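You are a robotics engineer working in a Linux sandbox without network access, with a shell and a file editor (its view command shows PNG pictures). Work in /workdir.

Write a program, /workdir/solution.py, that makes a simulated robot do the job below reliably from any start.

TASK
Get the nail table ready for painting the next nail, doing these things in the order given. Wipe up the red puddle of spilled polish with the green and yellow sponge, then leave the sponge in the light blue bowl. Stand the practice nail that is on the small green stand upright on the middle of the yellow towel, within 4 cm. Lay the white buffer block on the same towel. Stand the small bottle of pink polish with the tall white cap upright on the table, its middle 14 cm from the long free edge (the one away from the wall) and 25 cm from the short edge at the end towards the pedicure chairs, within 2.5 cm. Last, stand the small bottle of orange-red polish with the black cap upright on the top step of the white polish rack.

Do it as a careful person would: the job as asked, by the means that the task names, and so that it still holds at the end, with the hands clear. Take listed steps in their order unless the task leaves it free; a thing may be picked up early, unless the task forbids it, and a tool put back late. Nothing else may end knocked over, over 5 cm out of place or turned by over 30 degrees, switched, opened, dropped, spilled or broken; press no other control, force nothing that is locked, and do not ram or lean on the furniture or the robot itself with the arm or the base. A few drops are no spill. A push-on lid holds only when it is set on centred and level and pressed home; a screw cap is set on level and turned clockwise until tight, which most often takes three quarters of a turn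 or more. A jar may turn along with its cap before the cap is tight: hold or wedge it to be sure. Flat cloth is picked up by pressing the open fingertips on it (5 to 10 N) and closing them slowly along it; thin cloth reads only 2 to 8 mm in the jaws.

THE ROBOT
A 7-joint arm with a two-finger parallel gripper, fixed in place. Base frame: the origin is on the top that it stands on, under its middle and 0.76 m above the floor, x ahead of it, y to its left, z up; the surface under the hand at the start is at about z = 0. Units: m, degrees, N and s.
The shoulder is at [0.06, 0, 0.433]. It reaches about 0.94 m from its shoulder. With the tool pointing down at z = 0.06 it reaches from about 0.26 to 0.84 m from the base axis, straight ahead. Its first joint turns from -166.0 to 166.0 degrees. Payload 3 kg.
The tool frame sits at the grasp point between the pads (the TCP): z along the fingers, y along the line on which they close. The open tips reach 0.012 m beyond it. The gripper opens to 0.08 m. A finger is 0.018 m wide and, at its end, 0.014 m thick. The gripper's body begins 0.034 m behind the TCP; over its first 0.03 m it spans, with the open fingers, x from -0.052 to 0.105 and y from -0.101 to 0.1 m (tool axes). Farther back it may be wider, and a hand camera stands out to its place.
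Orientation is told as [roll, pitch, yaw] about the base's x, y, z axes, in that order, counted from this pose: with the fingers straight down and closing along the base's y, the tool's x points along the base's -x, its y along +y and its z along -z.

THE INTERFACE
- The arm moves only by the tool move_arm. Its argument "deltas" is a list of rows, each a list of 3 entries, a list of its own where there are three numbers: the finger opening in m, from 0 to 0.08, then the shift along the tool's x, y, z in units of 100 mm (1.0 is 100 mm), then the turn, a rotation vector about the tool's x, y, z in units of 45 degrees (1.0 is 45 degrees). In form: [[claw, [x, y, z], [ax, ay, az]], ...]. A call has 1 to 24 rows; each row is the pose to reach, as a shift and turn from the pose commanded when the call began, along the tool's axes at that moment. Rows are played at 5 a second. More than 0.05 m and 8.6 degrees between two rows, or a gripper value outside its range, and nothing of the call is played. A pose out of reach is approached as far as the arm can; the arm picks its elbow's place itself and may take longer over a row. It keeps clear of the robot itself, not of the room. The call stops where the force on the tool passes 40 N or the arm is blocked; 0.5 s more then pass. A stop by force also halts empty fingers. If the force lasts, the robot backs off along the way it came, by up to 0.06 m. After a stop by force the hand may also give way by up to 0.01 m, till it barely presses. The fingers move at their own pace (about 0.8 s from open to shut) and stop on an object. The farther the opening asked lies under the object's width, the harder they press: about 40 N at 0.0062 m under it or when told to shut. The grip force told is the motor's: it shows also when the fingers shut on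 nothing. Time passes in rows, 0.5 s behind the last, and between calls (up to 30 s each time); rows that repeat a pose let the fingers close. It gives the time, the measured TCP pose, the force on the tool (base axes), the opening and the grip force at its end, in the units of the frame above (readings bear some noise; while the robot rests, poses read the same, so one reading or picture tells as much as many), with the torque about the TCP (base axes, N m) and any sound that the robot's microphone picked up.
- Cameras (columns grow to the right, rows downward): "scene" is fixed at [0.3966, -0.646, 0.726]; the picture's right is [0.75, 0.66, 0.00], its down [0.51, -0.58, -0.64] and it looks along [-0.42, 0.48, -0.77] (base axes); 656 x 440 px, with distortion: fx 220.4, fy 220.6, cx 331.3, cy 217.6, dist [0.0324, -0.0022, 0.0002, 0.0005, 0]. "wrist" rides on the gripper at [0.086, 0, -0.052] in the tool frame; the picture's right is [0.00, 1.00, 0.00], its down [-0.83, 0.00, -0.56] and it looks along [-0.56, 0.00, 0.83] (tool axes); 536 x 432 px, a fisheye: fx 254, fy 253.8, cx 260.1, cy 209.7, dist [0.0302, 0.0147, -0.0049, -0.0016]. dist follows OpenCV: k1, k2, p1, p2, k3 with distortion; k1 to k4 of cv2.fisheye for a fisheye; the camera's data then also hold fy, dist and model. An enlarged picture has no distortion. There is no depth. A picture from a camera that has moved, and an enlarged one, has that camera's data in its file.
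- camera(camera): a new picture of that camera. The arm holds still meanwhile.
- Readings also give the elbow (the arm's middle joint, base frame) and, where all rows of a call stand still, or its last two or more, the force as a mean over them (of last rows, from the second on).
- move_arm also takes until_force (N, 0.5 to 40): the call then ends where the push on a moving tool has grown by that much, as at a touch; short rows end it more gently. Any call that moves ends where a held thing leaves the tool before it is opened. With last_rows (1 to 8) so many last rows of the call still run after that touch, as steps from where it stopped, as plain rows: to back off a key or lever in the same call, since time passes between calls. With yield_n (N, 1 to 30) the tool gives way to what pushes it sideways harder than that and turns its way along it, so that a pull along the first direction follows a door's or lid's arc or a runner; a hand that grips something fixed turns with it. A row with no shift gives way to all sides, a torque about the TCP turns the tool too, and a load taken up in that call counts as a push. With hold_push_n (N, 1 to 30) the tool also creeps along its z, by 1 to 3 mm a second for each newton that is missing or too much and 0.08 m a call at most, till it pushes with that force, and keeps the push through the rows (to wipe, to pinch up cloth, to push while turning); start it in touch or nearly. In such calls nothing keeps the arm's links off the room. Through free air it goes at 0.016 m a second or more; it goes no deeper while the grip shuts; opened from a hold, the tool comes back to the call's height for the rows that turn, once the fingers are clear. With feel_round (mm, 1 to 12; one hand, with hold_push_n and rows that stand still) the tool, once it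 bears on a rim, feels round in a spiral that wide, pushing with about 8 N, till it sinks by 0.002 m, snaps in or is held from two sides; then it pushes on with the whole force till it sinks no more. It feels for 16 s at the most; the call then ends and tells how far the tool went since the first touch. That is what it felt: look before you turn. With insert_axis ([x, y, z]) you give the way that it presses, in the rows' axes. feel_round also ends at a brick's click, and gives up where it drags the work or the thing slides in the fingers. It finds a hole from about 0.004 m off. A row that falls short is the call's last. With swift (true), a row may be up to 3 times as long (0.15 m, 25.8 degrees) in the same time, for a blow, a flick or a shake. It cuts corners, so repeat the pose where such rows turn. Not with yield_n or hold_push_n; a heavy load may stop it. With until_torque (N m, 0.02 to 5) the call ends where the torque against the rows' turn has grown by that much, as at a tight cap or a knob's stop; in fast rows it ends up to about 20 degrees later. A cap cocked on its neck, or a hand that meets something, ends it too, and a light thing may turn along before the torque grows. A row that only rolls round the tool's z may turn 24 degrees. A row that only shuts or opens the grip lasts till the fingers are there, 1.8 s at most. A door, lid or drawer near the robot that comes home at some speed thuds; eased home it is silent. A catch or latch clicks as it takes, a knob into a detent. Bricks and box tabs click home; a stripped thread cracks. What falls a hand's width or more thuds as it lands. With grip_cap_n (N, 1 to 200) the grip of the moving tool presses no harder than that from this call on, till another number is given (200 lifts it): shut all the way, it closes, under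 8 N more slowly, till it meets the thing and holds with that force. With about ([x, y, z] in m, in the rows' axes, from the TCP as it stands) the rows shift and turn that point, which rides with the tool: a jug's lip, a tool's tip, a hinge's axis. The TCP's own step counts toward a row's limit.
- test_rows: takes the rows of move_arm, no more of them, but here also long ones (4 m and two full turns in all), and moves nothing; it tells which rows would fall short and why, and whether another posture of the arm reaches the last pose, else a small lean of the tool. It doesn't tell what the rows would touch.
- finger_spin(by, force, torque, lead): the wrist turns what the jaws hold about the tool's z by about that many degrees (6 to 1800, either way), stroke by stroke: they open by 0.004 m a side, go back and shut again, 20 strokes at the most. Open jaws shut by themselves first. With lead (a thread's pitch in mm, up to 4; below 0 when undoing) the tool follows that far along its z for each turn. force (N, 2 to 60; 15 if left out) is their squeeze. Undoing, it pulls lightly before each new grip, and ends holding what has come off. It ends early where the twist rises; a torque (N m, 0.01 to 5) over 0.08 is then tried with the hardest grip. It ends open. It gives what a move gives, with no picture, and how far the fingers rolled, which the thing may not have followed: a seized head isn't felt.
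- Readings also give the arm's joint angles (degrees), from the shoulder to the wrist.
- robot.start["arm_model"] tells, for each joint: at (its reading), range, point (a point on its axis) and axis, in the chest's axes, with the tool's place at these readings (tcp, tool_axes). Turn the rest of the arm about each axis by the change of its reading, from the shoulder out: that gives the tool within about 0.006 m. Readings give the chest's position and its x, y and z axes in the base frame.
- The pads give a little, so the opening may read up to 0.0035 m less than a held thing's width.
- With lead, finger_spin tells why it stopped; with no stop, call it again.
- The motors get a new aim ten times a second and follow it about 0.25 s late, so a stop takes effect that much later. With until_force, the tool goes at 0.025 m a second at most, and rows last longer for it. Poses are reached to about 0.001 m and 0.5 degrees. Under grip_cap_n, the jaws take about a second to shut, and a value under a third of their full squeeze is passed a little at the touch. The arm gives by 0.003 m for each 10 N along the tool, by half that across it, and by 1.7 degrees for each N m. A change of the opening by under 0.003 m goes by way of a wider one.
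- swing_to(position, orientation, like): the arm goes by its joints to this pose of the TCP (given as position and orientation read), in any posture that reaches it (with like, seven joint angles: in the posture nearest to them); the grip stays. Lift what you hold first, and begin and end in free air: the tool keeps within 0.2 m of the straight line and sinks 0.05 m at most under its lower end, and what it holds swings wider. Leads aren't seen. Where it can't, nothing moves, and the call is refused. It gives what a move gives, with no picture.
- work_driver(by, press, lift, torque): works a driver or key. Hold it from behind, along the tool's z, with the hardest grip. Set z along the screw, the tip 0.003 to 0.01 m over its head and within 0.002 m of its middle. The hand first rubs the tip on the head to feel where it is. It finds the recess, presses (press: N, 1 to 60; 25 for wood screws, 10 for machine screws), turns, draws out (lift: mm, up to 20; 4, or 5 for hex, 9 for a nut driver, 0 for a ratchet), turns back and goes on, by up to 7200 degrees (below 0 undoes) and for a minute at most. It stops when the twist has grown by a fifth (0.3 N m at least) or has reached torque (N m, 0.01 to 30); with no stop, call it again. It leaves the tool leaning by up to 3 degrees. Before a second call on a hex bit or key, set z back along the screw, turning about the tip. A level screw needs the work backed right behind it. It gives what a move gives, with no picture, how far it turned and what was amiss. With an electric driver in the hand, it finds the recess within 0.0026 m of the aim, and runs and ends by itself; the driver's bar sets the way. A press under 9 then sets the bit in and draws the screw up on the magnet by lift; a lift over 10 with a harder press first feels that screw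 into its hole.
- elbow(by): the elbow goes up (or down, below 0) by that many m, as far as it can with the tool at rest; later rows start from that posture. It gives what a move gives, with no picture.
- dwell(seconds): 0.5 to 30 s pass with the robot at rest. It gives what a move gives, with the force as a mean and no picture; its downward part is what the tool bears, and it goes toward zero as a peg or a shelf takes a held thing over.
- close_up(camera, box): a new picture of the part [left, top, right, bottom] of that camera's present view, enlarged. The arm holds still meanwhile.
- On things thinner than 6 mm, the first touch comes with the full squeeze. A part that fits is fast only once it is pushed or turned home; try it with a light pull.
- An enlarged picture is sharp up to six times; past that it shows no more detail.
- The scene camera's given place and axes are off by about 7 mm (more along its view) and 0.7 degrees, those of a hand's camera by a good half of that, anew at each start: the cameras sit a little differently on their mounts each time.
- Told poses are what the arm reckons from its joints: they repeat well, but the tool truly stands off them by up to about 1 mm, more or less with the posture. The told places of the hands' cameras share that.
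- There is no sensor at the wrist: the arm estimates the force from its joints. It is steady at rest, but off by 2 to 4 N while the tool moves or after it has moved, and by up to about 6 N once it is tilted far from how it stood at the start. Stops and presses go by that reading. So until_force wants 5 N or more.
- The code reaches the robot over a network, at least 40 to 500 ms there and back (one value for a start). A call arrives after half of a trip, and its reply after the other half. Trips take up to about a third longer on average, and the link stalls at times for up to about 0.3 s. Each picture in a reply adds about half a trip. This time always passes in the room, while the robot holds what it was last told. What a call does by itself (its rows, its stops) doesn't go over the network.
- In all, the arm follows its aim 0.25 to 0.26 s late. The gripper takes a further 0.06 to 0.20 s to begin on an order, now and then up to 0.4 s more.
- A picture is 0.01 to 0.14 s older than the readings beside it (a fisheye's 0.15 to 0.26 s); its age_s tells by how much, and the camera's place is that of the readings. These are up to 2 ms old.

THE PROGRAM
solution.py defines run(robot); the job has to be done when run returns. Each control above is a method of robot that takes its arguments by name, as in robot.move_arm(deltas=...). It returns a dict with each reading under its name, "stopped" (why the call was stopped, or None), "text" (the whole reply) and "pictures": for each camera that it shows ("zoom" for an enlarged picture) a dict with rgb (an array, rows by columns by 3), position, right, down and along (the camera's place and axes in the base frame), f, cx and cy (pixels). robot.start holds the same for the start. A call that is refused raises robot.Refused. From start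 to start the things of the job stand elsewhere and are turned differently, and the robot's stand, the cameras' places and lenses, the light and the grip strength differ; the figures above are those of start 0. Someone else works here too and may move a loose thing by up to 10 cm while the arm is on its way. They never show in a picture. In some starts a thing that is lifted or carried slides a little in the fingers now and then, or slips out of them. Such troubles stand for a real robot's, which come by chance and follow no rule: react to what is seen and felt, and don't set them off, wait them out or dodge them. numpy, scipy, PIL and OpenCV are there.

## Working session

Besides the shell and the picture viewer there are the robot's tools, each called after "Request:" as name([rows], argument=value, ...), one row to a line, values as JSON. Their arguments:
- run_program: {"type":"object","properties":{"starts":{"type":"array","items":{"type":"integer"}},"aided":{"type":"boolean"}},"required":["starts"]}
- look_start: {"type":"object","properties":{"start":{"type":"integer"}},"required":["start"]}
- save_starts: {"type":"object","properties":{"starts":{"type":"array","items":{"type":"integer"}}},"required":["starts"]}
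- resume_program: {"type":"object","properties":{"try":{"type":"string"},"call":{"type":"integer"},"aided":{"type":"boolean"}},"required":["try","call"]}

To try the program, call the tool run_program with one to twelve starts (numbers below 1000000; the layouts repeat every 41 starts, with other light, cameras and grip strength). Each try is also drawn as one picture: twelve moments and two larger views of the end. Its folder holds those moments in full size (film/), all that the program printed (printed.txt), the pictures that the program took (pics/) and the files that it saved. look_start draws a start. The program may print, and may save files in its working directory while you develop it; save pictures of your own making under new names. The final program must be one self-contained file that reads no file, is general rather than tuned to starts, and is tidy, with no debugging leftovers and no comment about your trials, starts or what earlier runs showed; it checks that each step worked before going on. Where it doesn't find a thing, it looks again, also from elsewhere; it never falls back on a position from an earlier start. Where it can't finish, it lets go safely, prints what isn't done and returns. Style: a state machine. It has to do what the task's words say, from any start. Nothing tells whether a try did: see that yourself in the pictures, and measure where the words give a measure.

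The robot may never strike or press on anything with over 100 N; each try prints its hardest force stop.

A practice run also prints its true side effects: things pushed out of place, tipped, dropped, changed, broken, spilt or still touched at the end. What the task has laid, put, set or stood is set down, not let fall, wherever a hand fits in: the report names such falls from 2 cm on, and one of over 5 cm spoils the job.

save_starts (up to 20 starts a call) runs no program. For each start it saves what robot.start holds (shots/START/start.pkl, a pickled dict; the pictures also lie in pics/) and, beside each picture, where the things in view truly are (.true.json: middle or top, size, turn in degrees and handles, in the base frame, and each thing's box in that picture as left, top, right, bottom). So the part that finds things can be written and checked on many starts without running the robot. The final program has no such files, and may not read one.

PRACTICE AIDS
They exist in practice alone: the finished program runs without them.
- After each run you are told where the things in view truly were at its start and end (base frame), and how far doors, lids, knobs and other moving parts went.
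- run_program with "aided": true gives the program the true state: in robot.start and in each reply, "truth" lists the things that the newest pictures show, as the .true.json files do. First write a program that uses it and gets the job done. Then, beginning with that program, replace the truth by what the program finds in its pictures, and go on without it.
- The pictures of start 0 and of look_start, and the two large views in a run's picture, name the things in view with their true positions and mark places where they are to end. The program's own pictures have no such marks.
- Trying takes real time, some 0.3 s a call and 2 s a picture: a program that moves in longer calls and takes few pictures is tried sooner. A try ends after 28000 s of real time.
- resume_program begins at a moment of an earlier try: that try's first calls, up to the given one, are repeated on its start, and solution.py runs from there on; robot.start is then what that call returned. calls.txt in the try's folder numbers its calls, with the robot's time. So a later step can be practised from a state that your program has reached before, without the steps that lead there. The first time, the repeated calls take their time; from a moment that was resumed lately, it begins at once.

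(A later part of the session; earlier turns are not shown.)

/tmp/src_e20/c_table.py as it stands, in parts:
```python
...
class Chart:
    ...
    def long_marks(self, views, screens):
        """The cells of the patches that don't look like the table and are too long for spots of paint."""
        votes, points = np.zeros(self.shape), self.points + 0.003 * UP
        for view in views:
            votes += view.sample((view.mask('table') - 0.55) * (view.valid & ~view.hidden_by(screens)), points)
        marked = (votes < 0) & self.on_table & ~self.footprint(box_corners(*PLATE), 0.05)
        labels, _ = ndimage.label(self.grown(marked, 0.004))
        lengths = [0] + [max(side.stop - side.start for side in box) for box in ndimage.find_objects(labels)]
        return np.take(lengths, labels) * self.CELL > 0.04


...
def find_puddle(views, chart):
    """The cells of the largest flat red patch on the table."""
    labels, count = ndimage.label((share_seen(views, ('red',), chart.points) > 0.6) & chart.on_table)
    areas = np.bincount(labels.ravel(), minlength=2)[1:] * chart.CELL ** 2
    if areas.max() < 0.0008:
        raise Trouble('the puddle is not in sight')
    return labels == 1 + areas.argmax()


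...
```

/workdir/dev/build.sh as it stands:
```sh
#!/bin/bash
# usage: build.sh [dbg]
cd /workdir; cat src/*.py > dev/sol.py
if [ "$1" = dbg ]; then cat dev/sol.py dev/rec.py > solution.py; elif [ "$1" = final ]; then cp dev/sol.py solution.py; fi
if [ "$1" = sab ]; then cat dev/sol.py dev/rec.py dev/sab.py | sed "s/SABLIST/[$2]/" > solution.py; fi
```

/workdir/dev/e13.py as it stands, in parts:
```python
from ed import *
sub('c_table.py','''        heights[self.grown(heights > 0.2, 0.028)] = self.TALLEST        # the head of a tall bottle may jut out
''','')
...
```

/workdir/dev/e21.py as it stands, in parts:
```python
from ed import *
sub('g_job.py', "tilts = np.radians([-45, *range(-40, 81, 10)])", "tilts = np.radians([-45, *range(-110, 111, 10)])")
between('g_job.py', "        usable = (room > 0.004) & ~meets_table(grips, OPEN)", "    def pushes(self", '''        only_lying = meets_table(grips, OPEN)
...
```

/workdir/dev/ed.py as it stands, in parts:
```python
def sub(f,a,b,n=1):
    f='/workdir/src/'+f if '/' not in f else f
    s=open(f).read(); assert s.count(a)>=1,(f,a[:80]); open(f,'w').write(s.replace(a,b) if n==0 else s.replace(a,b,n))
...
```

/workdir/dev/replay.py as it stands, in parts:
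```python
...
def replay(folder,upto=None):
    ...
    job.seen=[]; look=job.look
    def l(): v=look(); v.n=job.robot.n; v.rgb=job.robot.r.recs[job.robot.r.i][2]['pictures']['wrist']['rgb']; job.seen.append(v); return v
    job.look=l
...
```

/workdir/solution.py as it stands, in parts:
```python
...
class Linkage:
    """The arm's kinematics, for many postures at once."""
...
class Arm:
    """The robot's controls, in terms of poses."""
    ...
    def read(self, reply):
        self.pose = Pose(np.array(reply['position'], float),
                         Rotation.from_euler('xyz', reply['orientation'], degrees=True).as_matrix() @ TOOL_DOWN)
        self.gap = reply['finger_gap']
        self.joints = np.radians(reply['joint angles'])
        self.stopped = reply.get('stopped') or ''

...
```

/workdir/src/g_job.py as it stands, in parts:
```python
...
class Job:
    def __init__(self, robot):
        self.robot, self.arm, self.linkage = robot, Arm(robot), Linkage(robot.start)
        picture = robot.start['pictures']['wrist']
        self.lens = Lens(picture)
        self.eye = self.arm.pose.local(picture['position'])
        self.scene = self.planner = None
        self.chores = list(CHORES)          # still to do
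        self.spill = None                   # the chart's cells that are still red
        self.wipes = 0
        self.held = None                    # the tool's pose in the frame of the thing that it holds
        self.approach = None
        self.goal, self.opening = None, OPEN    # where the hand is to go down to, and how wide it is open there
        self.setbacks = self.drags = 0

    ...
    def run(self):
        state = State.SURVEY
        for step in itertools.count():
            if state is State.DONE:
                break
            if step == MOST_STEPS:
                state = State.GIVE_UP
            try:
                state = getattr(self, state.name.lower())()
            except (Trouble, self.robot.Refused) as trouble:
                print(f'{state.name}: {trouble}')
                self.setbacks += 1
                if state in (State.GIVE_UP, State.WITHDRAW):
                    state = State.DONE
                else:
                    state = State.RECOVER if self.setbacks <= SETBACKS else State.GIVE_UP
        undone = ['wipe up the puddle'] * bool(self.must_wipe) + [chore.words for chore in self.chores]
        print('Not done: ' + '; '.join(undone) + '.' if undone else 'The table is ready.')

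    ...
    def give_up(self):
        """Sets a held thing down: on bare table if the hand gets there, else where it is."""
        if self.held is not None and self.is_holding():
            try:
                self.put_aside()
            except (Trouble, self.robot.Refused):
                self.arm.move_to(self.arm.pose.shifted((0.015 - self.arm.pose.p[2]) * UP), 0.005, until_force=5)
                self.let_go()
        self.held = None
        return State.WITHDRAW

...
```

```bash
cd /workdir && python - <<'EOF'
import ast,re,collections
src=open('solution.py').read(); t=ast.parse(src)
defs=set()
for n in ast.walk(t):
    if isinstance(n,(ast.FunctionDef,ast.ClassDef)): defs.add(n.name)
    if isinstance(n,ast.Name) and isinstance(n.ctx,ast.Store): defs.add(n.id)
    if isinstance(n,ast.Attribute) and isinstance(n.ctx,ast.Store): defs.add(n.attr)
    if isinstance(n,ast.alias): defs.add(n.asname or n.name)
loads=collections.Counter([n.id for n in ast.walk(t) if isinstance(n,ast.Name) and isinstance(n.ctx,ast.Load)]+[n.attr for n in ast.walk(t) if isinstance(n,ast.Attribute) and isinstance(n.ctx,ast.Load)])
print(sorted(d for d in defs if not loads[d]))
for f in ast.walk(t):
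    if isinstance(f,ast.FunctionDef):
        st={n.id for n in ast.walk(f) if isinstance(n,ast.Name) and isinstance(n.ctx,ast.Store)}|{a.arg for a in f.args.args}
        ld={n.id for n in ast.walk(f) if isinstance(n,ast.Name) and isinstance(n.ctx,ast.Load)}
        if st-ld-{'_','self'}: print(f.name, st-ld-{'_','self'})
EOF
grep -n "open(\|truth\|pickle\|start [0-9]\|run [0-9]" solution.py; grep -n "print(" solution.py
```

```text
['_', '__getitem__', '__init__', '__len__', '__matmul__', 'carry', 'check_place', 'check_wipe', 'drag', 'give_up', 'recover', 'review', 'search', 'set_down', 'survey', 'wipe', 'withdraw']
find_puddle {'count'}
find_slot {'count'}
611:    def footprint(self, points, margin=0.0):
629:        growing = is_on_table(self.table, self.points, 0.02) & ~self.footprint(box_corners(*PLATE), 0.012)
643:        marked = (votes < 0) & self.on_table & ~self.footprint(box_corners(*PLATE), 0.05)
1075:            self.clutter[self.chart.footprint(pose.apply(thing.points))] = 0
1088:        towel = chart.footprint(self.poses[TOWEL].apply(TOWEL.points), 0.024)
1093:            known |= chart.footprint(points, 0.024 if thing is TOWEL else 0.008)
1094:            fringe |= chart.footprint(points, 0.06 if thing in (BOWL, RACK) else 0.028)
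1120:                    np.maximum(heights, self.chart.footprint(points) * np.float32(points[:, 2].max()), out=heights)
1268:                print(f'{state.name}: {trouble}')
1275:        print('Not done: ' + '; '.join(undone) + '.' if undone else 'The table is ready.')
1461:        towel = chart.footprint(scene.poses[TOWEL].apply(TOWEL.points))
```

```bash
cd /workdir/dev && cat > e22.py <<'EOF'
from ed import *
sub('c_table.py', "labels, count = ndimage.label(", "labels, _ = ndimage.label(", 0)
sub('g_job.py', "            except (Trouble, self.robot.Refused) as trouble:\n", "            except self.troubles as trouble:\n")
sub('g_job.py', "            except (Trouble, self.robot.Refused):\n", "            except self.troubles:\n")
sub('g_job.py', "        self.robot, self.arm, self.linkage = robot, Arm(robot), Linkage(robot.start)\n",
 "        self.arm, self.linkage = Arm(robot), Linkage(robot.start)\n        self.troubles = Trouble, robot.Refused, ValueError      # the last: a picture or map has nothing to work on\n")
EOF
python e22.py; cd ..; grep -n "self.robot" src/g_job.py; sed -i 's/job.robot\./job.arm.robot./g' dev/replay.py; dev/build.sh final; awk 'length>120 {print FILENAME": "FNR}' solution.py; python dev/t12.py 5 | cut -c1-200; md5sum solution.py; cp solution.py dev/final_v1.py
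```

```text
5 8s sp r=0.22 tw=11 ti=25 op=0.000 c=0.033 $36 DRAG[ 0.04 -0.08] r=0.33 tw=-65 ti=0 op=0.080 c=0.029 $2 -> r=0.51 tw=-27 ti=0 body=0.024 fore=0.025 q56=[ 0. 18.][ 0. 10.]
9b73ae6838a2b7d72d47f631666241fd  solution.py
```

Request:
run_program(starts=[5001,5002,5003,5004,5005,5006,5007,5008,5009,5010,5011,5012])

```text
start 5001: the program ran to its end; ended at 287 s after 178 calls; force stops 0; side effects: none; picture: runs/037_start5001/film.png
truly, at the start (base frame, m): sponge middle [0.25, -0.151, 0.016]; soak bowl middle [0.023, -0.275, 0.028], turned -65.0 degrees; practice nail on the green stand middle [0.487, -0.052, 0.013], turned 24.0 degrees; yellow hand towel middle [0.756, 0.421, 0.003], its own corners [[0.541, 0.424, 0.003], [0.737, 0.221, 0.003], [0.951, 0.413, 0.003], [0.755, 0.617, 0.003]], 100% lying open; white buffer block middle [0.321, 0.359, 0.013], turned -54.0 degrees; pink polish middle [0.353, 0.142, 0.025], turned -135.0 degrees; nail table top [0.339, 0.05, 0.0], turned -45.0 degrees; coral polish middle [0.346, 0.05, 0.025], turned -115.0 degrees; top step of the polish rack top [0.529, -0.229, 0.061], turned -38.0 degrees; taupe polish brush cap middle [0.555, -0.199, 0.104], turned -133.0 degrees; teal polish brush cap middle [0.521, -0.242, 0.104], turned -132.0 degrees; yellow polish brush cap middle [0.487, -0.285, 0.104], turned -118.0 degrees; white polish brush cap middle [0.52, -0.14, 0.054], turned -122.0 degrees; mint polish brush cap middle [0.48, -0.191, 0.054], turned -139.0 degrees; taupe polish middle [0.555, -0.199, 0.087], turned -133.0 degrees; teal polish middle [0.521, -0.242, 0.087], turned -132.0 degrees
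truly, at the end (base frame, m): sponge middle [0.023, -0.273, 0.036]; soak bowl middle [0.023, -0.274, 0.028], turned -65.0 degrees; practice nail on the green stand middle [0.763, 0.423, 0.018], turned 96.0 degrees; yellow hand towel middle [0.756, 0.421, 0.003], its own corners [[0.542, 0.423, 0.003], [0.737, 0.221, 0.003], [0.951, 0.413, 0.003], [0.755, 0.616, 0.003]], 100% lying open; white buffer block middle [0.663, 0.431, 0.018], turned -50.0 degrees; pink polish middle [0.508, 0.548, 0.025], turned -114.0 degrees; nail table top [0.339, 0.05, 0.0], turned -45.0 degrees; coral polish middle [0.595, -0.142, 0.087], turned 25.0 degrees; top step of the polish rack top [0.529, -0.229, 0.061], turned -38.0 degrees; sanitiser spray trigger middle [0.081, -0.42, 0.18], turned to -0.0 degrees (shut 0.0, open 20.0); sanitiser spray middle [0.103, -0.442, 0.112], turned -45.0 degrees; pumice stone middle [-0.12, -0.375, 0.016], turned -25.0 degrees; spa disinfectant cap middle [0.209, -0.519, 0.174], turned -135.0 degrees; teaspoon middle [-0.014, -0.523, 0.007], turned -35.0 degrees; salt tub lid middle [0.11, -0.605, 0.081], turned -135.0 degrees; practice nail on the blue stand middle [0.156, -0.339, 0.013], turned -45.0 degrees
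truly, parts that move: sanitiser spray trigger turns from 0 (shut) to 20 (open) degrees: -0 at the start, -0 to -0 on the way, -0 at the end; nail lamp key slides from 0 (shut) to 2 (open) mm: -0 at the start, -0 to -0 on the way, -0 at the end; dial turns from 0 (shut) to 355 (open) degrees: 0 at the start, 0 to 0 on the way, 0 at the end; massage lotion pump slides from 0 (shut) to 13 (open) mm: -0 at the start, -0 to -0 on the way, -0 at the end
The table is ready.

start 5002: the program ran to its end; ended at 286 s after 181 calls; force stops 0; side effects: none; picture: runs/037_start5002/film.png
truly, at the start (base frame, m): sponge middle [0.327, 0.041, 0.016]; soak bowl middle [0.23, -0.255, 0.028], turned 100.0 degrees; practice nail on the green stand middle [0.422, 0.316, 0.013], turned 147.0 degrees; yellow hand towel middle [0.287, 0.782, 0.003], its own corners [[0.133, 0.632, 0.003], [0.415, 0.627, 0.003], [0.431, 0.914, 0.003], [0.148, 0.92, 0.003]], 100% lying open; white buffer block middle [0.087, 0.411, 0.013], turned -21.0 degrees; pink polish middle [0.2, 0.3, 0.025], turned -90.0 degrees; nail table top [0.255, 0.225, 0.0], turned 0.0 degrees; coral polish middle [0.26, 0.23, 0.025], turned -70.0 degrees; top step of the polish rack top [0.585, 0.14, 0.061], turned 0.0 degrees; lilac polish brush cap middle [0.587, 0.015, 0.104], turned -100.0 degrees; yellow polish brush cap middle [0.587, 0.07, 0.104], turned -80.0 degrees; teal polish brush cap middle [0.587, 0.125, 0.104], turned -94.0 degrees; polish remover cap middle [0.57, -0.1, 0.124], turned -90.0 degrees; plum polish brush cap middle [0.523, 0.01, 0.054], turned -90.0 degrees; navy polish brush cap middle [0.523, 0.075, 0.054], turned -82.0 degrees; lilac polish middle [0.587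, 0.015, 0.087], turned -100.0 degrees
truly, at the end (base frame, m): sponge middle [0.229, -0.256, 0.037]; soak bowl middle [0.23, -0.255, 0.028], turned 100.0 degrees; practice nail on the green stand middle [0.289, 0.787, 0.018], turned 72.0 degrees; yellow hand towel middle [0.287, 0.782, 0.003], its own corners [[0.134, 0.633, 0.003], [0.415, 0.627, 0.003], [0.431, 0.914, 0.003], [0.148, 0.92, 0.003]], 100% lying open; white buffer block middle [0.213, 0.724, 0.018], turned -4.0 degrees; nail table top [0.255, 0.225, 0.0], turned 0.0 degrees; coral polish middle [0.585, 0.247, 0.087], turned 104.0 degrees; top step of the polish rack top [0.585, 0.14, 0.061], turned 0.0 degrees; sanitiser spray trigger middle [0.404, -0.29, 0.18], turned to -0.0 degrees (shut 0.0, open 20.0); pumice stone middle [0.23, -0.4, 0.016], turned 20.0 degrees; sanitiser spray middle [0.435, -0.29, 0.112], turned 0.0 degrees; black emery board middle [0.05, -0.3, 0.002], turned 0.0 degrees; nail brush middle [0.05, -0.2, 0.017], turned 0.0 degrees; teaspoon middle [0.41, -0.43, 0.007], turned 10.0 degrees; spa disinfectant cap middle [0.565, -0.27, 0.174], turned -90.0 degrees; practice nail on the blue stand middle [0.4, -0.18, 0.013], turned 0.0 degrees
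truly, parts that move: sanitiser spray trigger turns from 0 (shut) to 20 (open) degrees: -0 at the start, -0 to -0 on the way, -0 at the end; nail lamp key slides from 0 (shut) to 2 (open) mm: -0 at the start, -0 to -0 on the way, -0 at the end; massage lotion pump slides from 0 (shut) to 13 (open) mm: -0 at the start, -0 to -0 on the way, -0 at the end; dial turns from 0 (shut) to 355 (open) degrees: 0 at the start, 0 to 0 on the way, 0 at the end
The table is ready.

start 5003: the program ran to its end; ended at 268 s after 173 calls; force stops 0; side effects: none; picture: runs/037_start5003/film.png
truly, at the start (base frame, m): sponge middle [0.376, -0.029, 0.016]; soak bowl middle [0.24, -0.26, 0.028], turned 0.0 degrees; practice nail on the green stand middle [0.377, 0.262, 0.013], turned 149.0 degrees; yellow hand towel middle [0.287, 0.732, 0.003], its own corners [[0.133, 0.582, 0.003], [0.415, 0.577, 0.003], [0.431, 0.864, 0.003], [0.148, 0.87, 0.003]], 100% lying open; white buffer block middle [0.112, 0.508, 0.013], turned -62.0 degrees; pink polish middle [0.2, 0.25, 0.025], turned -90.0 degrees; nail table top [0.255, 0.175, 0.0], turned 0.0 degrees; coral polish middle [0.26, 0.18, 0.025], turned -70.0 degrees; top step of the polish rack top [0.587, 0.143, 0.061], turned 6.0 degrees; taupe polish brush cap middle [0.585, 0.183, 0.104], turned -89.0 degrees; black polish brush cap middle [0.511, 0.266, 0.054], turned -81.0 degrees; white polish brush cap middle [0.518, 0.201, 0.054], turned -78.0 degrees; teal polish brush cap middle [0.59, 0.128, 0.104], turned -88.0 degrees; taupe polish middle [0.585, 0.183, 0.087], turned -89.0 degrees; mint polish brush cap middle [0.525, 0.137, 0.054], turned -95.0 degrees; black polish middle [0.511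, 0.266, 0.037], turned -81.0 degrees
truly, at the end (base frame, m): sponge middle [0.24, -0.26, 0.037]; soak bowl middle [0.24, -0.26, 0.028], turned 0.0 degrees; practice nail on the green stand middle [0.293, 0.742, 0.018], turned -175.0 degrees; yellow hand towel middle [0.287, 0.732, 0.003], its own corners [[0.133, 0.582, 0.003], [0.415, 0.578, 0.003], [0.43, 0.863, 0.004], [0.148, 0.87, 0.003]], 100% lying open; white buffer block middle [0.287, 0.669, 0.018], turned -3.0 degrees; pink polish middle [0.018, 0.652, 0.025], turned -62.0 degrees; nail table top [0.255, 0.175, 0.0], turned 0.0 degrees; coral polish middle [0.572, 0.25, 0.087], turned 83.0 degrees; top step of the polish rack top [0.587, 0.143, 0.061], turned 6.0 degrees; sanitiser spray trigger middle [0.404, -0.34, 0.18], turned to -0.0 degrees (shut 0.0, open 20.0); pumice stone middle [0.23, -0.45, 0.016], turned 20.0 degrees; sanitiser spray middle [0.435, -0.34, 0.112], turned 0.0 degrees; nail brush middle [0.05, -0.25, 0.017], turned 0.0 degrees; black emery board middle [0.05, -0.35, 0.002], turned 0.0 degrees; spa disinfectant cap middle [0.565, -0.32, 0.174], turned -90.0 degrees; practice nail on the blue stand middle [0.4, -0.23, 0.013], turned 0.0 degrees
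truly, parts that move: nail lamp key slides from 0 (shut) to 2 (open) mm: -0 at the start, -0 to -0 on the way, -0 at the end; sanitiser spray trigger turns from 0 (shut) to 20 (open) degrees: -0 at the start, -0 to -0 on the way, -0 at the end; massage lotion pump slides from 0 (shut) to 13 (open) mm: -0 at the start, -0 to -0 on the way, -0 at the end; dial turns from 0 (shut) to 355 (open) degrees: 0 at the start, 0 to 0 on the way, 0 at the end
The table is ready.

start 5004: the program ran to its end; ended at 300 s after 191 calls; force stops 0; side effects: none; picture: runs/037_start5004/film.png
truly, at the start (base frame, m): sponge middle [0.096, -0.259, 0.016]; soak bowl middle [0.24, -0.41, 0.028], turned 0.0 degrees; practice nail on the green stand middle [0.414, 0.095, 0.013], turned 150.0 degrees; yellow hand towel middle [0.287, 0.582, 0.003], its own corners [[0.133, 0.432, 0.003], [0.415, 0.427, 0.003], [0.431, 0.714, 0.003], [0.148, 0.72, 0.003]], 100% lying open; white buffer block middle [0.203, 0.31, 0.013], turned 41.0 degrees; pink polish middle [0.2, 0.1, 0.025], turned -90.0 degrees; nail table top [0.255, 0.025, 0.0], turned 0.0 degrees; coral polish middle [0.26, 0.03, 0.025], turned -70.0 degrees; top step of the polish rack top [0.585, -0.071, 0.061], turned 8.0 degrees; yellow polish brush cap middle [0.596, -0.14, 0.104], turned -72.0 degrees; teal polish brush cap middle [0.589, -0.086, 0.104], turned -87.0 degrees; lilac polish brush cap middle [0.603, -0.195, 0.104], turned -92.0 degrees; navy polish brush cap middle [0.532, -0.144, 0.054], turned -74.0 degrees; taupe polish brush cap middle [0.581, -0.031, 0.104], turned -87.0 degrees; plum polish brush cap middle [0.54, -0.208, 0.054], turned -82.0 degrees; mint polish brush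 cap middle [0.523, -0.079, 0.054], turned -93.0 degrees
truly, at the end (base frame, m): sponge middle [0.241, -0.41, 0.037]; soak bowl middle [0.24, -0.41, 0.028], turned 0.0 degrees; practice nail on the green stand middle [0.29, 0.587, 0.018], turned -169.0 degrees; yellow hand towel middle [0.287, 0.582, 0.003], its own corners [[0.133, 0.432, 0.003], [0.415, 0.427, 0.003], [0.431, 0.714, 0.003], [0.148, 0.72, 0.003]], 100% lying open; white buffer block middle [0.226, 0.661, 0.018], turned -3.0 degrees; pink polish middle [0.018, 0.498, 0.025], turned -33.0 degrees; nail table top [0.255, 0.025, 0.0], turned 0.0 degrees; coral polish middle [0.572, 0.035, 0.087], turned 77.0 degrees; top step of the polish rack top [0.585, -0.071, 0.061], turned 8.0 degrees; sanitiser spray trigger middle [0.404, -0.49, 0.18], turned to -0.0 degrees (shut 0.0, open 20.0); practice nail on the black stand middle [0.209, -0.21, 0.013], turned 0.0 degrees; nail brush middle [0.05, -0.4, 0.017], turned 0.0 degrees; cotton swab middle [0.325, -0.303, 0.003], turned 8.0 degrees; cotton swab middle [0.325, -0.282, 0.003], turned 4.0 degrees; cotton swab middle [0.325, -0.26, 0.003], turned 0.0 degrees; sanitiser spray middle [0.435, -0.49, 0.112], turned 0.0 degrees
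truly, parts that move: nail lamp key slides from 0 (shut) to 2 (open) mm: -0 at the start, -0 to -0 on the way, -0 at the end; sanitiser spray trigger turns from 0 (shut) to 20 (open) degrees: -0 at the start, -0 to -0 on the way, -0 at the end; massage lotion pump slides from 0 (shut) to 13 (open) mm: -0 at the start, -0 to -0 on the way, -0 at the end; dial turns from 0 (shut) to 355 (open) degrees: 0 at the start, 0 to 0 on the way, 0 at the end
The table is ready.

start 5005: the program ran to its end; ended at 315 s after 180 calls; force stops 0; side effects: none; picture: runs/037_start5005/film.png
truly, at the start (base frame, m): sponge middle [0.276, -0.23, 0.016]; soak bowl middle [0.021, -0.35, 0.028], turned 112.0 degrees; practice nail on the green stand middle [0.433, 0.023, 0.013], turned 149.0 degrees; yellow hand towel middle [0.756, 0.35, 0.003], its own corners [[0.541, 0.353, 0.003], [0.737, 0.15, 0.003], [0.951, 0.342, 0.003], [0.755, 0.546, 0.003]], 100% lying open; white buffer block middle [0.351, 0.203, 0.013], turned -43.0 degrees; pink polish middle [0.354, 0.071, 0.025], turned -135.0 degrees; nail table top [0.339, -0.021, 0.0], turned -45.0 degrees; coral polish middle [0.346, -0.021, 0.025], turned -115.0 degrees; top step of the polish rack top [0.513, -0.314, 0.061], turned -45.0 degrees; pink polish brush cap middle [0.354, 0.071, 0.042], turned -135.0 degrees; nail lamp key middle [0.608, 0.099, 0.099], slid to -0.0 (shut 0.0, open 0.002); coral polish brush cap middle [0.346, -0.021, 0.042], turned -115.0 degrees
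truly, at the end (base frame, m): sponge middle [0.02, -0.35, 0.036]; soak bowl middle [0.021, -0.35, 0.028], turned 112.0 degrees; practice nail on the green stand middle [0.764, 0.355, 0.018], turned -7.0 degrees; yellow hand towel middle [0.756, 0.35, 0.003], its own corners [[0.542, 0.354, 0.003], [0.737, 0.15, 0.003], [0.951, 0.342, 0.003], [0.755, 0.546, 0.003]], 100% lying open; white buffer block middle [0.663, 0.362, 0.018], turned -48.0 degrees; pink polish middle [0.508, 0.479, 0.025], turned -105.0 degrees; nail table top [0.339, -0.021, 0.0], turned -45.0 degrees; coral polish middle [0.588, -0.239, 0.087], turned 21.0 degrees; top step of the polish rack top [0.513, -0.314, 0.061], turned -45.0 degrees; sanitiser spray trigger middle [0.081, -0.491, 0.18], turned to -0.0 degrees (shut 0.0, open 20.0); pumice stone middle [-0.12, -0.446, 0.016], turned -25.0 degrees; sanitiser spray middle [0.103, -0.513, 0.112], turned -45.0 degrees; nail brush middle [-0.106, -0.177, 0.017], turned -45.0 degrees; black emery board middle [-0.177, -0.248, 0.002], turned -45.0 degrees; spa disinfectant cap middle [0.209, -0.59, 0.174], turned -135.0 degrees; practice nail on the blue stand middle [0.156, -0.41, 0.013], turned -45.0 degrees
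truly, parts that move: nail lamp key slides from 0 (shut) to 2 (open) mm: -0 at the start, -0 to -0 on the way, -0 at the end; sanitiser spray trigger turns from 0 (shut) to 20 (open) degrees: -0 at the start, -0 to -0 on the way, -0 at the end; massage lotion pump slides from 0 (shut) to 13 (open) mm: -0 at the start, -0 to -0 on the way, -0 at the end; dial turns from 0 (shut) to 355 (open) degrees: 0 at the start, 0 to 0 on the way, 0 at the end
The table is ready.

start 5006: the program ran to its end; ended at 322 s after 201 calls; force stops 0; side effects: none; picture: runs/037_start5006/film.png
truly, at the start (base frame, m): sponge middle [0.403, -0.159, 0.016]; soak bowl middle [0.081, -0.28, 0.028], turned 9.0 degrees; practice nail on the green stand middle [0.281, 0.148, 0.013], turned 70.0 degrees; yellow hand towel middle [0.287, 0.582, 0.003], its own corners [[0.133, 0.432, 0.003], [0.415, 0.427, 0.003], [0.431, 0.714, 0.003], [0.148, 0.72, 0.003]], 100% lying open; white buffer block middle [0.374, 0.064, 0.013], turned -171.0 degrees; pink polish middle [0.2, 0.1, 0.025], turned -90.0 degrees; nail table top [0.255, 0.025, 0.0], turned 0.0 degrees; coral polish middle [0.26, 0.03, 0.025], turned -70.0 degrees; top step of the polish rack top [0.585, -0.06, 0.061], turned 0.0 degrees; black polish brush cap middle [0.523, 0.07, 0.054], turned -88.0 degrees; taupe polish brush cap middle [0.587, -0.02, 0.104], turned -95.0 degrees; white polish brush cap middle [0.523, 0.005, 0.054], turned -84.0 degrees; nail lamp key middle [0.36, 0.3, 0.099], slid to -0.0 (shut 0.0, open 0.002); black polish middle [0.523, 0.07, 0.037], turned -88.0 degrees; taupe polish middle [0.587, -0.02, 0.087], turned -95.0 degrees; nail lamp middle [0.4, 0.3, 0.049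], turned 0.0 degrees
truly, at the end (base frame, m): sponge middle [0.082, -0.281, 0.036]; soak bowl middle [0.081, -0.28, 0.028], turned 9.0 degrees; practice nail on the green stand middle [0.293, 0.586, 0.018], turned 106.0 degrees; yellow hand towel middle [0.287, 0.582, 0.003], its own corners [[0.133, 0.432, 0.003], [0.415, 0.427, 0.003], [0.431, 0.714, 0.003], [0.148, 0.72, 0.003]], 100% lying open; white buffer block middle [0.218, 0.586, 0.018], turned -123.0 degrees; pink polish middle [0.02, 0.497, 0.025], turned -22.0 degrees; nail table top [0.255, 0.025, 0.0], turned 0.0 degrees; coral polish middle [0.585, 0.046, 0.087], turned 77.0 degrees; top step of the polish rack top [0.585, -0.06, 0.061], turned 0.0 degrees; nail brush middle [0.05, -0.4, 0.017], turned 0.0 degrees; black emery board middle [0.05, -0.5, 0.002], turned 0.0 degrees; practice nail on the black stand middle [0.209, -0.21, 0.013], turned 0.0 degrees; sanitiser spray trigger middle [0.404, -0.49, 0.18], turned to -0.0 degrees (shut 0.0, open 20.0); pumice stone middle [0.23, -0.6, 0.016], turned 20.0 degrees; practice nail on the grey stand middle [0.197, -0.135, 0.013], turned 0.0 degrees
truly, parts that move: nail lamp key slides from 0 (shut) to 2 (open) mm: -0 at the start, -0 to -0 on the way, -0 at the end; sanitiser spray trigger turns from 0 (shut) to 20 (open) degrees: -0 at the start, -0 to -0 on the way, -0 at the end; massage lotion pump slides from 0 (shut) to 13 (open) mm: -0 at the start, -0 to -0 on the way, -0 at the end; dial turns from 0 (shut) to 355 (open) degrees: 0 at the start, 0 to 0 on the way, 0 at the end
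GRIP: the orange-red polish has left the fingers
The table is ready.

start 5007: the program ran to its end; ended at 310 s after 198 calls; force stops 0; side effects: none; picture: runs/037_start5007/film.png
truly, at the start (base frame, m): sponge middle [0.119, -0.229, 0.016]; soak bowl middle [0.285, -0.446, 0.028], turned 174.0 degrees; practice nail on the green stand middle [0.379, 0.153, 0.013], turned -132.0 degrees; yellow hand towel middle [0.287, 0.582, 0.003], its own corners [[0.133, 0.432, 0.003], [0.415, 0.427, 0.003], [0.431, 0.714, 0.003], [0.148, 0.72, 0.003]], 100% lying open; white buffer block middle [0.207, 0.372, 0.013], turned 154.0 degrees; pink polish middle [0.2, 0.1, 0.025], turned -90.0 degrees; nail table top [0.255, 0.025, 0.0], turned 0.0 degrees; coral polish middle [0.26, 0.03, 0.025], turned -70.0 degrees; top step of the polish rack top [0.585, -0.06, 0.061], turned 0.0 degrees; nail lamp key middle [0.36, 0.3, 0.099], slid to -0.0 (shut 0.0, open 0.002); nail lamp middle [0.4, 0.3, 0.049], turned 0.0 degrees; massage lotion pump middle [0.561, 0.54, 0.156], slid to -0.0 (shut 0.0, open 0.013); pink polish brush cap middle [0.2, 0.1, 0.042], turned -90.0 degrees; nail lamp plug middle [0.624, 0.47, 0.2], turned -90.0 degrees; massage lotion bottle middle [0.575, 0.54, 0.061], turned -90.0 degrees; nail lamp cord middle [0.584, 0.407, 0.036]
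truly, at the end (base frame, m): sponge middle [0.286, -0.445, 0.036]; soak bowl middle [0.285, -0.446, 0.028], turned 173.0 degrees; practice nail on the green stand middle [0.293, 0.589, 0.018], turned -30.0 degrees; yellow hand towel middle [0.287, 0.582, 0.003], its own corners [[0.133, 0.433, 0.003], [0.415, 0.427, 0.003], [0.43, 0.714, 0.003], [0.149, 0.72, 0.003]], 100% lying open; white buffer block middle [0.226, 0.662, 0.018], turned 177.0 degrees; nail table top [0.255, 0.025, 0.0], turned 0.0 degrees; coral polish middle [0.587, 0.049, 0.087], turned 79.0 degrees; top step of the polish rack top [0.585, -0.06, 0.061], turned 0.0 degrees; sanitiser spray trigger middle [0.404, -0.49, 0.18], turned to -0.0 degrees (shut 0.0, open 20.0); cotton swab middle [0.325, -0.303, 0.003], turned 8.0 degrees; cotton swab middle [0.325, -0.282, 0.003], turned 4.0 degrees; practice nail on the black stand middle [0.209, -0.21, 0.013], turned 0.0 degrees; cotton swab middle [0.325, -0.26, 0.003], turned 0.0 degrees; sanitiser spray middle [0.435, -0.49, 0.112], turned 0.0 degrees; nail brush middle [0.05, -0.4, 0.017], turned 0.0 degrees; practice nail on the blue stand middle [0.4, -0.38, 0.013], turned 0.0 degrees
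truly, parts that move: nail lamp key slides from 0 (shut) to 2 (open) mm: -0 at the start, -0 to -0 on the way, -0 at the end; massage lotion pump slides from 0 (shut) to 13 (open) mm: -0 at the start, -0 to -0 on the way, -0 at the end; sanitiser spray trigger turns from 0 (shut) to 20 (open) degrees: -0 at the start, -0 to -0 on the way, -0 at the end; dial turns from 0 (shut) to 355 (open) degrees: 0 at the start, 0 to 0 on the way, 0 at the end
The table is ready.

start 5008: the program ran to its end; ended at 309 s after 174 calls; force stops 0; side effects: none; picture: runs/037_start5008/film.png
truly, at the start (base frame, m): sponge middle [0.323, 0.018, 0.016]; soak bowl middle [0.24, -0.21, 0.028], turned 0.0 degrees; practice nail on the green stand middle [0.324, 0.297, 0.013], turned 57.0 degrees; yellow hand towel middle [0.287, 0.782, 0.003], its own corners [[0.133, 0.632, 0.003], [0.415, 0.627, 0.003], [0.431, 0.914, 0.003], [0.148, 0.92, 0.003]], 100% lying open; white buffer block middle [0.172, 0.462, 0.013], turned -75.0 degrees; pink polish middle [0.2, 0.3, 0.025], turned -90.0 degrees; nail table top [0.255, 0.225, 0.0], turned 0.0 degrees; coral polish middle [0.26, 0.23, 0.025], turned -70.0 degrees; top step of the polish rack top [0.568, 0.174, 0.061], turned -17.0 degrees; nail lamp key middle [0.36, 0.5, 0.099], slid to -0.0 (shut 0.0, open 0.002); nail lamp middle [0.4, 0.5, 0.049], turned 0.0 degrees; pink polish brush cap middle [0.2, 0.3, 0.042], turned -90.0 degrees; coral polish brush cap middle [0.26, 0.23, 0.042], turned -70.0 degrees; black polish brush cap middle [0.545, 0.317, 0.054], turned -104.0 degrees; white polish brush cap middle [0.527, 0.254, 0.054], turned -100.0 degrees; black polish middle [0.545, 0.317,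 0.037], turned -104.0 degrees
truly, at the end (base frame, m): sponge middle [0.24, -0.21, 0.036]; soak bowl middle [0.24, -0.21, 0.028], turned 0.0 degrees; practice nail on the green stand middle [0.292, 0.783, 0.018], turned -107.0 degrees; yellow hand towel middle [0.287, 0.782, 0.003], its own corners [[0.133, 0.632, 0.003], [0.415, 0.627, 0.003], [0.431, 0.914, 0.003], [0.148, 0.92, 0.003]], 100% lying open; white buffer block middle [0.221, 0.728, 0.018], turned -3.0 degrees; pink polish middle [0.025, 0.691, 0.025], turned -58.0 degrees; nail table top [0.255, 0.225, 0.0], turned 0.0 degrees; coral polish middle [0.601, 0.28, 0.087], turned 106.0 degrees; sanitiser spray trigger middle [0.404, -0.29, 0.18], turned to -0.0 degrees (shut 0.0, open 20.0); sanitiser spray middle [0.435, -0.29, 0.112], turned 0.0 degrees; pumice stone middle [0.23, -0.4, 0.016], turned 20.0 degrees; spa disinfectant cap middle [0.565, -0.27, 0.174], turned -90.0 degrees; practice nail on the blue stand middle [0.4, -0.18, 0.013], turned 0.0 degrees; teaspoon middle [0.41, -0.43, 0.007], turned 10.0 degrees; black emery board middle [0.05, -0.3, 0.002], turned 0.0 degrees; nail brush middle [0.05, -0.2, 0.017], turned 0.0 degrees
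truly, parts that move: nail lamp key slides from 0 (shut) to 2 (open) mm: -0 at the start, -0 to -0 on the way, -0 at the end; sanitiser spray trigger turns from 0 (shut) to 20 (open) degrees: -0 at the start, -0 to -0 on the way, -0 at the end; massage lotion pump slides from 0 (shut) to 13 (open) mm: -0 at the start, -0 to -0 on the way, -0 at the end; dial turns from 0 (shut) to 355 (open) degrees: 0 at the start, 0 to 0 on the way, 0 at the end
The table is ready.

start 5009: the program ran to its end; ended at 295 s after 183 calls; force stops 0; side effects: none; picture: runs/037_start5009/film.png
truly, at the start (base frame, m): sponge middle [0.25, -0.141, 0.016]; soak bowl middle [0.01, -0.297, 0.028], turned 30.0 degrees; practice nail on the green stand middle [0.497, 0.052, 0.013], turned 16.0 degrees; yellow hand towel middle [0.756, 0.421, 0.003], its own corners [[0.541, 0.424, 0.003], [0.737, 0.221, 0.003], [0.951, 0.413, 0.003], [0.755, 0.617, 0.003]], 100% lying open; white buffer block middle [0.514, 0.244, 0.013], turned 154.0 degrees; pink polish middle [0.353, 0.142, 0.025], turned -135.0 degrees; nail table top [0.339, 0.05, 0.0], turned -45.0 degrees; coral polish middle [0.346, 0.05, 0.025], turned -115.0 degrees; top step of the polish rack top [0.513, -0.244, 0.061], turned -45.0 degrees; black polish brush cap middle [0.561, -0.108, 0.054], turned -133.0 degrees; coral polish brush cap middle [0.346, 0.05, 0.042], turned -115.0 degrees; nail lamp key middle [0.608, 0.17, 0.099], slid to -0.0 (shut 0.0, open 0.002); white polish brush cap middle [0.515, -0.154, 0.054], turned -129.0 degrees; pink polish brush cap middle [0.353, 0.142, 0.042], turned -135.0 degrees; taupe polish brush cap middle [0.542, -0.217, 0.104], turned -140.0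 degrees; black polish middle [0.561, -0.108, 0.037], turned -133.0 degrees
truly, at the end (base frame, m): sponge middle [0.01, -0.296, 0.036]; soak bowl middle [0.01, -0.297, 0.028], turned 30.0 degrees; practice nail on the green stand middle [0.743, 0.41, 0.018], turned 25.0 degrees; yellow hand towel middle [0.756, 0.421, 0.003], its own corners [[0.541, 0.424, 0.003], [0.737, 0.221, 0.003], [0.951, 0.413, 0.003], [0.755, 0.617, 0.003]], 100% lying open; white buffer block middle [0.668, 0.427, 0.018], turned 162.0 degrees; pink polish middle [0.51, 0.55, 0.025], turned -112.0 degrees; nail table top [0.339, 0.05, 0.0], turned -45.0 degrees; coral polish middle [0.591, -0.165, 0.087], turned 48.0 degrees; top step of the polish rack top [0.513, -0.244, 0.061], turned -45.0 degrees; sanitiser spray trigger middle [0.081, -0.42, 0.18], turned to -0.0 degrees (shut 0.0, open 20.0); sanitiser spray middle [0.103, -0.442, 0.112], turned -45.0 degrees; pumice stone middle [-0.12, -0.375, 0.016], turned -25.0 degrees; spa disinfectant cap middle [0.209, -0.519, 0.174], turned -135.0 degrees; teaspoon middle [-0.014, -0.523, 0.007], turned -35.0 degrees; salt tub lid middle [0.11, -0.605, 0.081], turned -135.0 degrees; practice nail on the blue stand middle [0.156, -0.339, 0.013], turned -45.0 degrees
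truly, parts that move: nail lamp key slides from 0 (shut) to 2 (open) mm: -0 at the start, -0 to -0 on the way, -0 at the end; sanitiser spray trigger turns from 0 (shut) to 20 (open) degrees: -0 at the start, -0 to -0 on the way, -0 at the end; massage lotion pump slides from 0 (shut) to 13 (open) mm: -0 at the start, -0 to -0 on the way, -0 at the end; dial turns from 0 (shut) to 355 (open) degrees: 0 at the start, 0 to 0 on the way, 0 at the end
The table is ready.

start 5010: the program ran to its end; ended at 280 s after 182 calls; force stops 0; side effects: none; picture: runs/037_start5010/film.png
truly, at the start (base frame, m): sponge middle [0.245, -0.212, 0.016]; soak bowl middle [0.021, -0.318, 0.028], turned -45.0 degrees; practice nail on the green stand middle [0.501, -0.027, 0.013], turned -30.0 degrees; yellow hand towel middle [0.756, 0.35, 0.003], its own corners [[0.541, 0.353, 0.003], [0.737, 0.15, 0.003], [0.951, 0.342, 0.003], [0.755, 0.546, 0.003]], 100% lying open; white buffer block middle [0.563, 0.229, 0.013], turned -52.0 degrees; pink polish middle [0.354, 0.071, 0.025], turned -135.0 degrees; nail table top [0.339, -0.021, 0.0], turned -45.0 degrees; coral polish middle [0.346, -0.021, 0.025], turned -115.0 degrees; top step of the polish rack top [0.513, -0.314, 0.061], turned -45.0 degrees; black polish brush cap middle [0.561, -0.179, 0.054], turned -133.0 degrees; white polish brush cap middle [0.515, -0.225, 0.054], turned -129.0 degrees; taupe polish brush cap middle [0.542, -0.288, 0.104], turned -140.0 degrees; mint polish brush cap middle [0.469, -0.271, 0.054], turned -146.0 degrees; teal polish brush cap middle [0.504, -0.326, 0.104], turned -139.0 degrees; taupe polish middle [0.542, -0.288, 0.087], turned -140.0 degrees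; coral polish brush cap middle [0.346, -0.021, 0.042], turned -115.0 degrees
truly, at the end (base frame, m): sponge middle [0.022, -0.318, 0.036]; soak bowl middle [0.021, -0.318, 0.028], turned -45.0 degrees; practice nail on the green stand middle [0.766, 0.352, 0.018], turned -161.0 degrees; yellow hand towel middle [0.756, 0.35, 0.003], its own corners [[0.541, 0.353, 0.003], [0.737, 0.15, 0.003], [0.951, 0.342, 0.003], [0.755, 0.546, 0.003]], 100% lying open; white buffer block middle [0.67, 0.357, 0.018], turned -49.0 degrees; pink polish middle [0.51, 0.478, 0.025], turned -103.0 degrees; nail table top [0.339, -0.021, 0.0], turned -45.0 degrees; coral polish middle [0.59, -0.238, 0.087], turned 53.0 degrees; top step of the polish rack top [0.513, -0.314, 0.061], turned -45.0 degrees; sanitiser spray trigger middle [0.081, -0.491, 0.18], turned to -0.0 degrees (shut 0.0, open 20.0); pumice stone middle [-0.12, -0.446, 0.016], turned -25.0 degrees; sanitiser spray middle [0.103, -0.513, 0.112], turned -45.0 degrees; nail brush middle [-0.106, -0.177, 0.017], turned -45.0 degrees; black emery board middle [-0.177, -0.248, 0.002], turned -45.0 degrees; spa disinfectant cap middle [0.209, -0.59, 0.174], turned -135.0 degrees; practice nail on the blue stand middle [0.156, -0.41, 0.013], turned -45.0 degrees
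truly, parts that move: nail lamp key slides from 0 (shut) to 2 (open) mm: -0 at the start, -0 to -0 on the way, -0 at the end; sanitiser spray trigger turns from 0 (shut) to 20 (open) degrees: -0 at the start, -0 to -0 on the way, -0 at the end; massage lotion pump slides from 0 (shut) to 13 (open) mm: -0 at the start, -0 to -0 on the way, -0 at the end; dial turns from 0 (shut) to 355 (open) degrees: 0 at the start, 0 to 0 on the way, 0 at the end
The table is ready.

start 5011: the program ran to its end; ended at 346 s after 179 calls; force stops 0; side effects: none; picture: runs/037_start5011/film.png
truly, at the start (base frame, m): sponge middle [0.391, -0.05, 0.016]; soak bowl middle [0.23, -0.297, 0.028], turned 6.0 degrees; practice nail on the green stand middle [0.337, 0.292, 0.013], turned -129.0 degrees; yellow hand towel middle [0.287, 0.732, 0.003], its own corners [[0.133, 0.582, 0.003], [0.415, 0.577, 0.003], [0.431, 0.864, 0.003], [0.148, 0.87, 0.003]], 100% lying open; white buffer block middle [0.427, 0.294, 0.013], turned -30.0 degrees; pink polish middle [0.2, 0.25, 0.025], turned -90.0 degrees; nail table top [0.255, 0.175, 0.0], turned 0.0 degrees; coral polish middle [0.26, 0.18, 0.025], turned -70.0 degrees; top step of the polish rack top [0.585, 0.09, 0.061], turned 0.0 degrees; nail lamp key middle [0.36, 0.45, 0.099], slid to -0.0 (shut 0.0, open 0.002); pink polish brush cap middle [0.2, 0.25, 0.042], turned -90.0 degrees; nail lamp middle [0.4, 0.45, 0.049], turned 0.0 degrees; coral polish brush cap middle [0.26, 0.18, 0.042], turned -70.0 degrees; practice nail on the gold stand middle [0.185, 0.09, 0.013], turned 0.0 degrees; black polish brush cap middle [0.523, 0.22, 0.054], turned -88.0 degrees
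truly, at the end (base frame, m): sponge middle [0.23, -0.297, 0.037]; soak bowl middle [0.23, -0.297, 0.028], turned 6.0 degrees; practice nail on the green stand middle [0.293, 0.738, 0.018], turned -100.0 degrees; yellow hand towel middle [0.287, 0.732, 0.003], its own corners [[0.133, 0.582, 0.003], [0.415, 0.577, 0.003], [0.431, 0.864, 0.003], [0.148, 0.87, 0.003]], 100% lying open; white buffer block middle [0.221, 0.676, 0.018], turned -6.0 degrees; pink polish middle [0.023, 0.646, 0.025], turned -59.0 degrees; nail table top [0.255, 0.175, 0.0], turned 0.0 degrees; coral polish middle [0.587, 0.199, 0.087], turned 61.0 degrees; top step of the polish rack top [0.585, 0.09, 0.061], turned 0.0 degrees; sanitiser spray trigger middle [0.404, -0.34, 0.18], turned to -0.0 degrees (shut 0.0, open 20.0); sanitiser spray middle [0.435, -0.34, 0.112], turned 0.0 degrees; pumice stone middle [0.23, -0.45, 0.016], turned 20.0 degrees; nail brush middle [0.05, -0.25, 0.017], turned 0.0 degrees; spa disinfectant cap middle [0.565, -0.32, 0.174], turned -90.0 degrees; black emery board middle [0.05, -0.35, 0.002], turned 0.0 degrees; practice nail on the blue stand middle [0.4, -0.23, 0.013], turned 0.0 degrees
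truly, parts that move: nail lamp key slides from 0 (shut) to 2 (open) mm: -0 at the start, -0 to -0 on the way, -0 at the end; sanitiser spray trigger turns from 0 (shut) to 20 (open) degrees: -0 at the start, -0 to -0 on the way, -0 at the end; massage lotion pump slides from 0 (shut) to 13 (open) mm: -0 at the start, -0 to -0 on the way, -0 at the end; dial turns from 0 (shut) to 355 (open) degrees: 0 at the start, 0 to 0 on the way, 0 at the end
The table is ready.

start 5012: the program ran to its end; ended at 354 s after 193 calls; force stops 0; side effects: none; picture: runs/037_start5012/film.png
truly, at the start (base frame, m): sponge middle [0.114, -0.19, 0.016]; soak bowl middle [0.24, -0.41, 0.028], turned 0.0 degrees; practice nail on the green stand middle [0.423, 0.086, 0.013], turned -118.0 degrees; yellow hand towel middle [0.287, 0.582, 0.003], its own corners [[0.133, 0.432, 0.003], [0.415, 0.427, 0.003], [0.431, 0.714, 0.003], [0.148, 0.72, 0.003]], 100% lying open; white buffer block middle [0.214, 0.185, 0.013], turned 38.0 degrees; pink polish middle [0.2, 0.1, 0.025], turned -90.0 degrees; nail table top [0.255, 0.025, 0.0], turned 0.0 degrees; coral polish middle [0.26, 0.03, 0.025], turned -70.0 degrees; top step of the polish rack top [0.585, -0.06, 0.061], turned 0.0 degrees; taupe polish brush cap middle [0.587, -0.02, 0.104], turned -95.0 degrees; teal polish brush cap middle [0.587, -0.075, 0.104], turned -94.0 degrees; yellow polish brush cap middle [0.587, -0.13, 0.104], turned -80.0 degrees; white polish brush cap middle [0.523, 0.005, 0.054], turned -84.0 degrees; mint polish brush cap middle [0.523, -0.06, 0.054], turned -101.0 degrees; taupe polish middle [0.587, -0.02, 0.087], turned -95.0 degrees; teal polish middle [0.587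, -0.075, 0.087], turned -94.0 degrees
truly, at the end (base frame, m): sponge middle [0.24, -0.409, 0.036]; soak bowl middle [0.24, -0.41, 0.028], turned 0.0 degrees; practice nail on the green stand middle [0.291, 0.585, 0.018], turned -56.0 degrees; yellow hand towel middle [0.288, 0.582, 0.003], its own corners [[0.133, 0.433, 0.003], [0.415, 0.427, 0.003], [0.431, 0.714, 0.003], [0.148, 0.719, 0.003]], 100% lying open; white buffer block middle [0.221, 0.592, 0.018], turned 87.0 degrees; nail table top [0.255, 0.025, 0.0], turned 0.0 degrees; coral polish middle [0.586, 0.045, 0.087], turned 81.0 degrees; top step of the polish rack top [0.585, -0.06, 0.061], turned 0.0 degrees; sanitiser spray trigger middle [0.404, -0.49, 0.18], turned to -0.0 degrees (shut 0.0, open 20.0); nail brush middle [0.05, -0.4, 0.017], turned 0.0 degrees; practice nail on the black stand middle [0.209, -0.21, 0.013], turned 0.0 degrees; cotton swab middle [0.325, -0.303, 0.003], turned 8.0 degrees; cotton swab middle [0.325, -0.282, 0.003], turned 4.0 degrees; cotton swab middle [0.325, -0.26, 0.003], turned 0.0 degrees; sanitiser spray middle [0.435, -0.49, 0.112], turned 0.0 degrees; practice nail on the blue stand middle [0.4, -0.38, 0.013], turned 0.0 degrees
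truly, parts that move: nail lamp key slides from 0 (shut) to 2 (open) mm: -0 at the start, -0 to -0 on the way, -0 at the end; sanitiser spray trigger turns from 0 (shut) to 20 (open) degrees: -0 at the start, -0 to -0 on the way, -0 at the end; massage lotion pump slides from 0 (shut) to 13 (open) mm: -0 at the start, -0 to -0 on the way, -0 at the end; dial turns from 0 (shut) to 355 (open) degrees: 0 at the start, 0 to 0 on the way, 0 at the end
The table is ready.
```

```bash
cd /workdir; md5sum solution.py dev/final_v1.py; ls runs | tail -20; ls runs/037_start5002 runs/037_start5002/film; ls runs/037_start5002/pics | tail -20
```

```text
9b73ae6838a2b7d72d47f631666241fd  solution.py
9b73ae6838a2b7d72d47f631666241fd  dev/final_v1.py
033_start272
034_start217
035_start217
036_start200
036_start203
036_start205
036_start208
036_start210
037_start5001
037_start5002
037_start5003
037_start5004
037_start5005
037_start5006
037_start5007
037_start5008
037_start5009
037_start5010
037_start5011
037_start5012
runs/037_start5002:
calls.txt
film
film.png
pics
printed.txt
solution.py

runs/037_start5002/film:
00_0s.png
01_18s.png
02_36s.png
03_57s.png
04_80s.png
05_99s.png
06_128s.png
07_152s.png
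08_183s.png
09_216s.png
10_254s.png
11_286s.png
178_wrist.json
178_wrist.png
180_wrist.json
180_wrist.png
185_wrist.json
185_wrist.png
188_wrist.json
188_wrist.png
190_wrist.json
190_wrist.png
195_wrist.json
195_wrist.png
197_wrist.json
197_wrist.png
199_wrist.json
199_wrist.png
208_wrist.json
208_wrist.png
213_wrist.json
213_wrist.png
```

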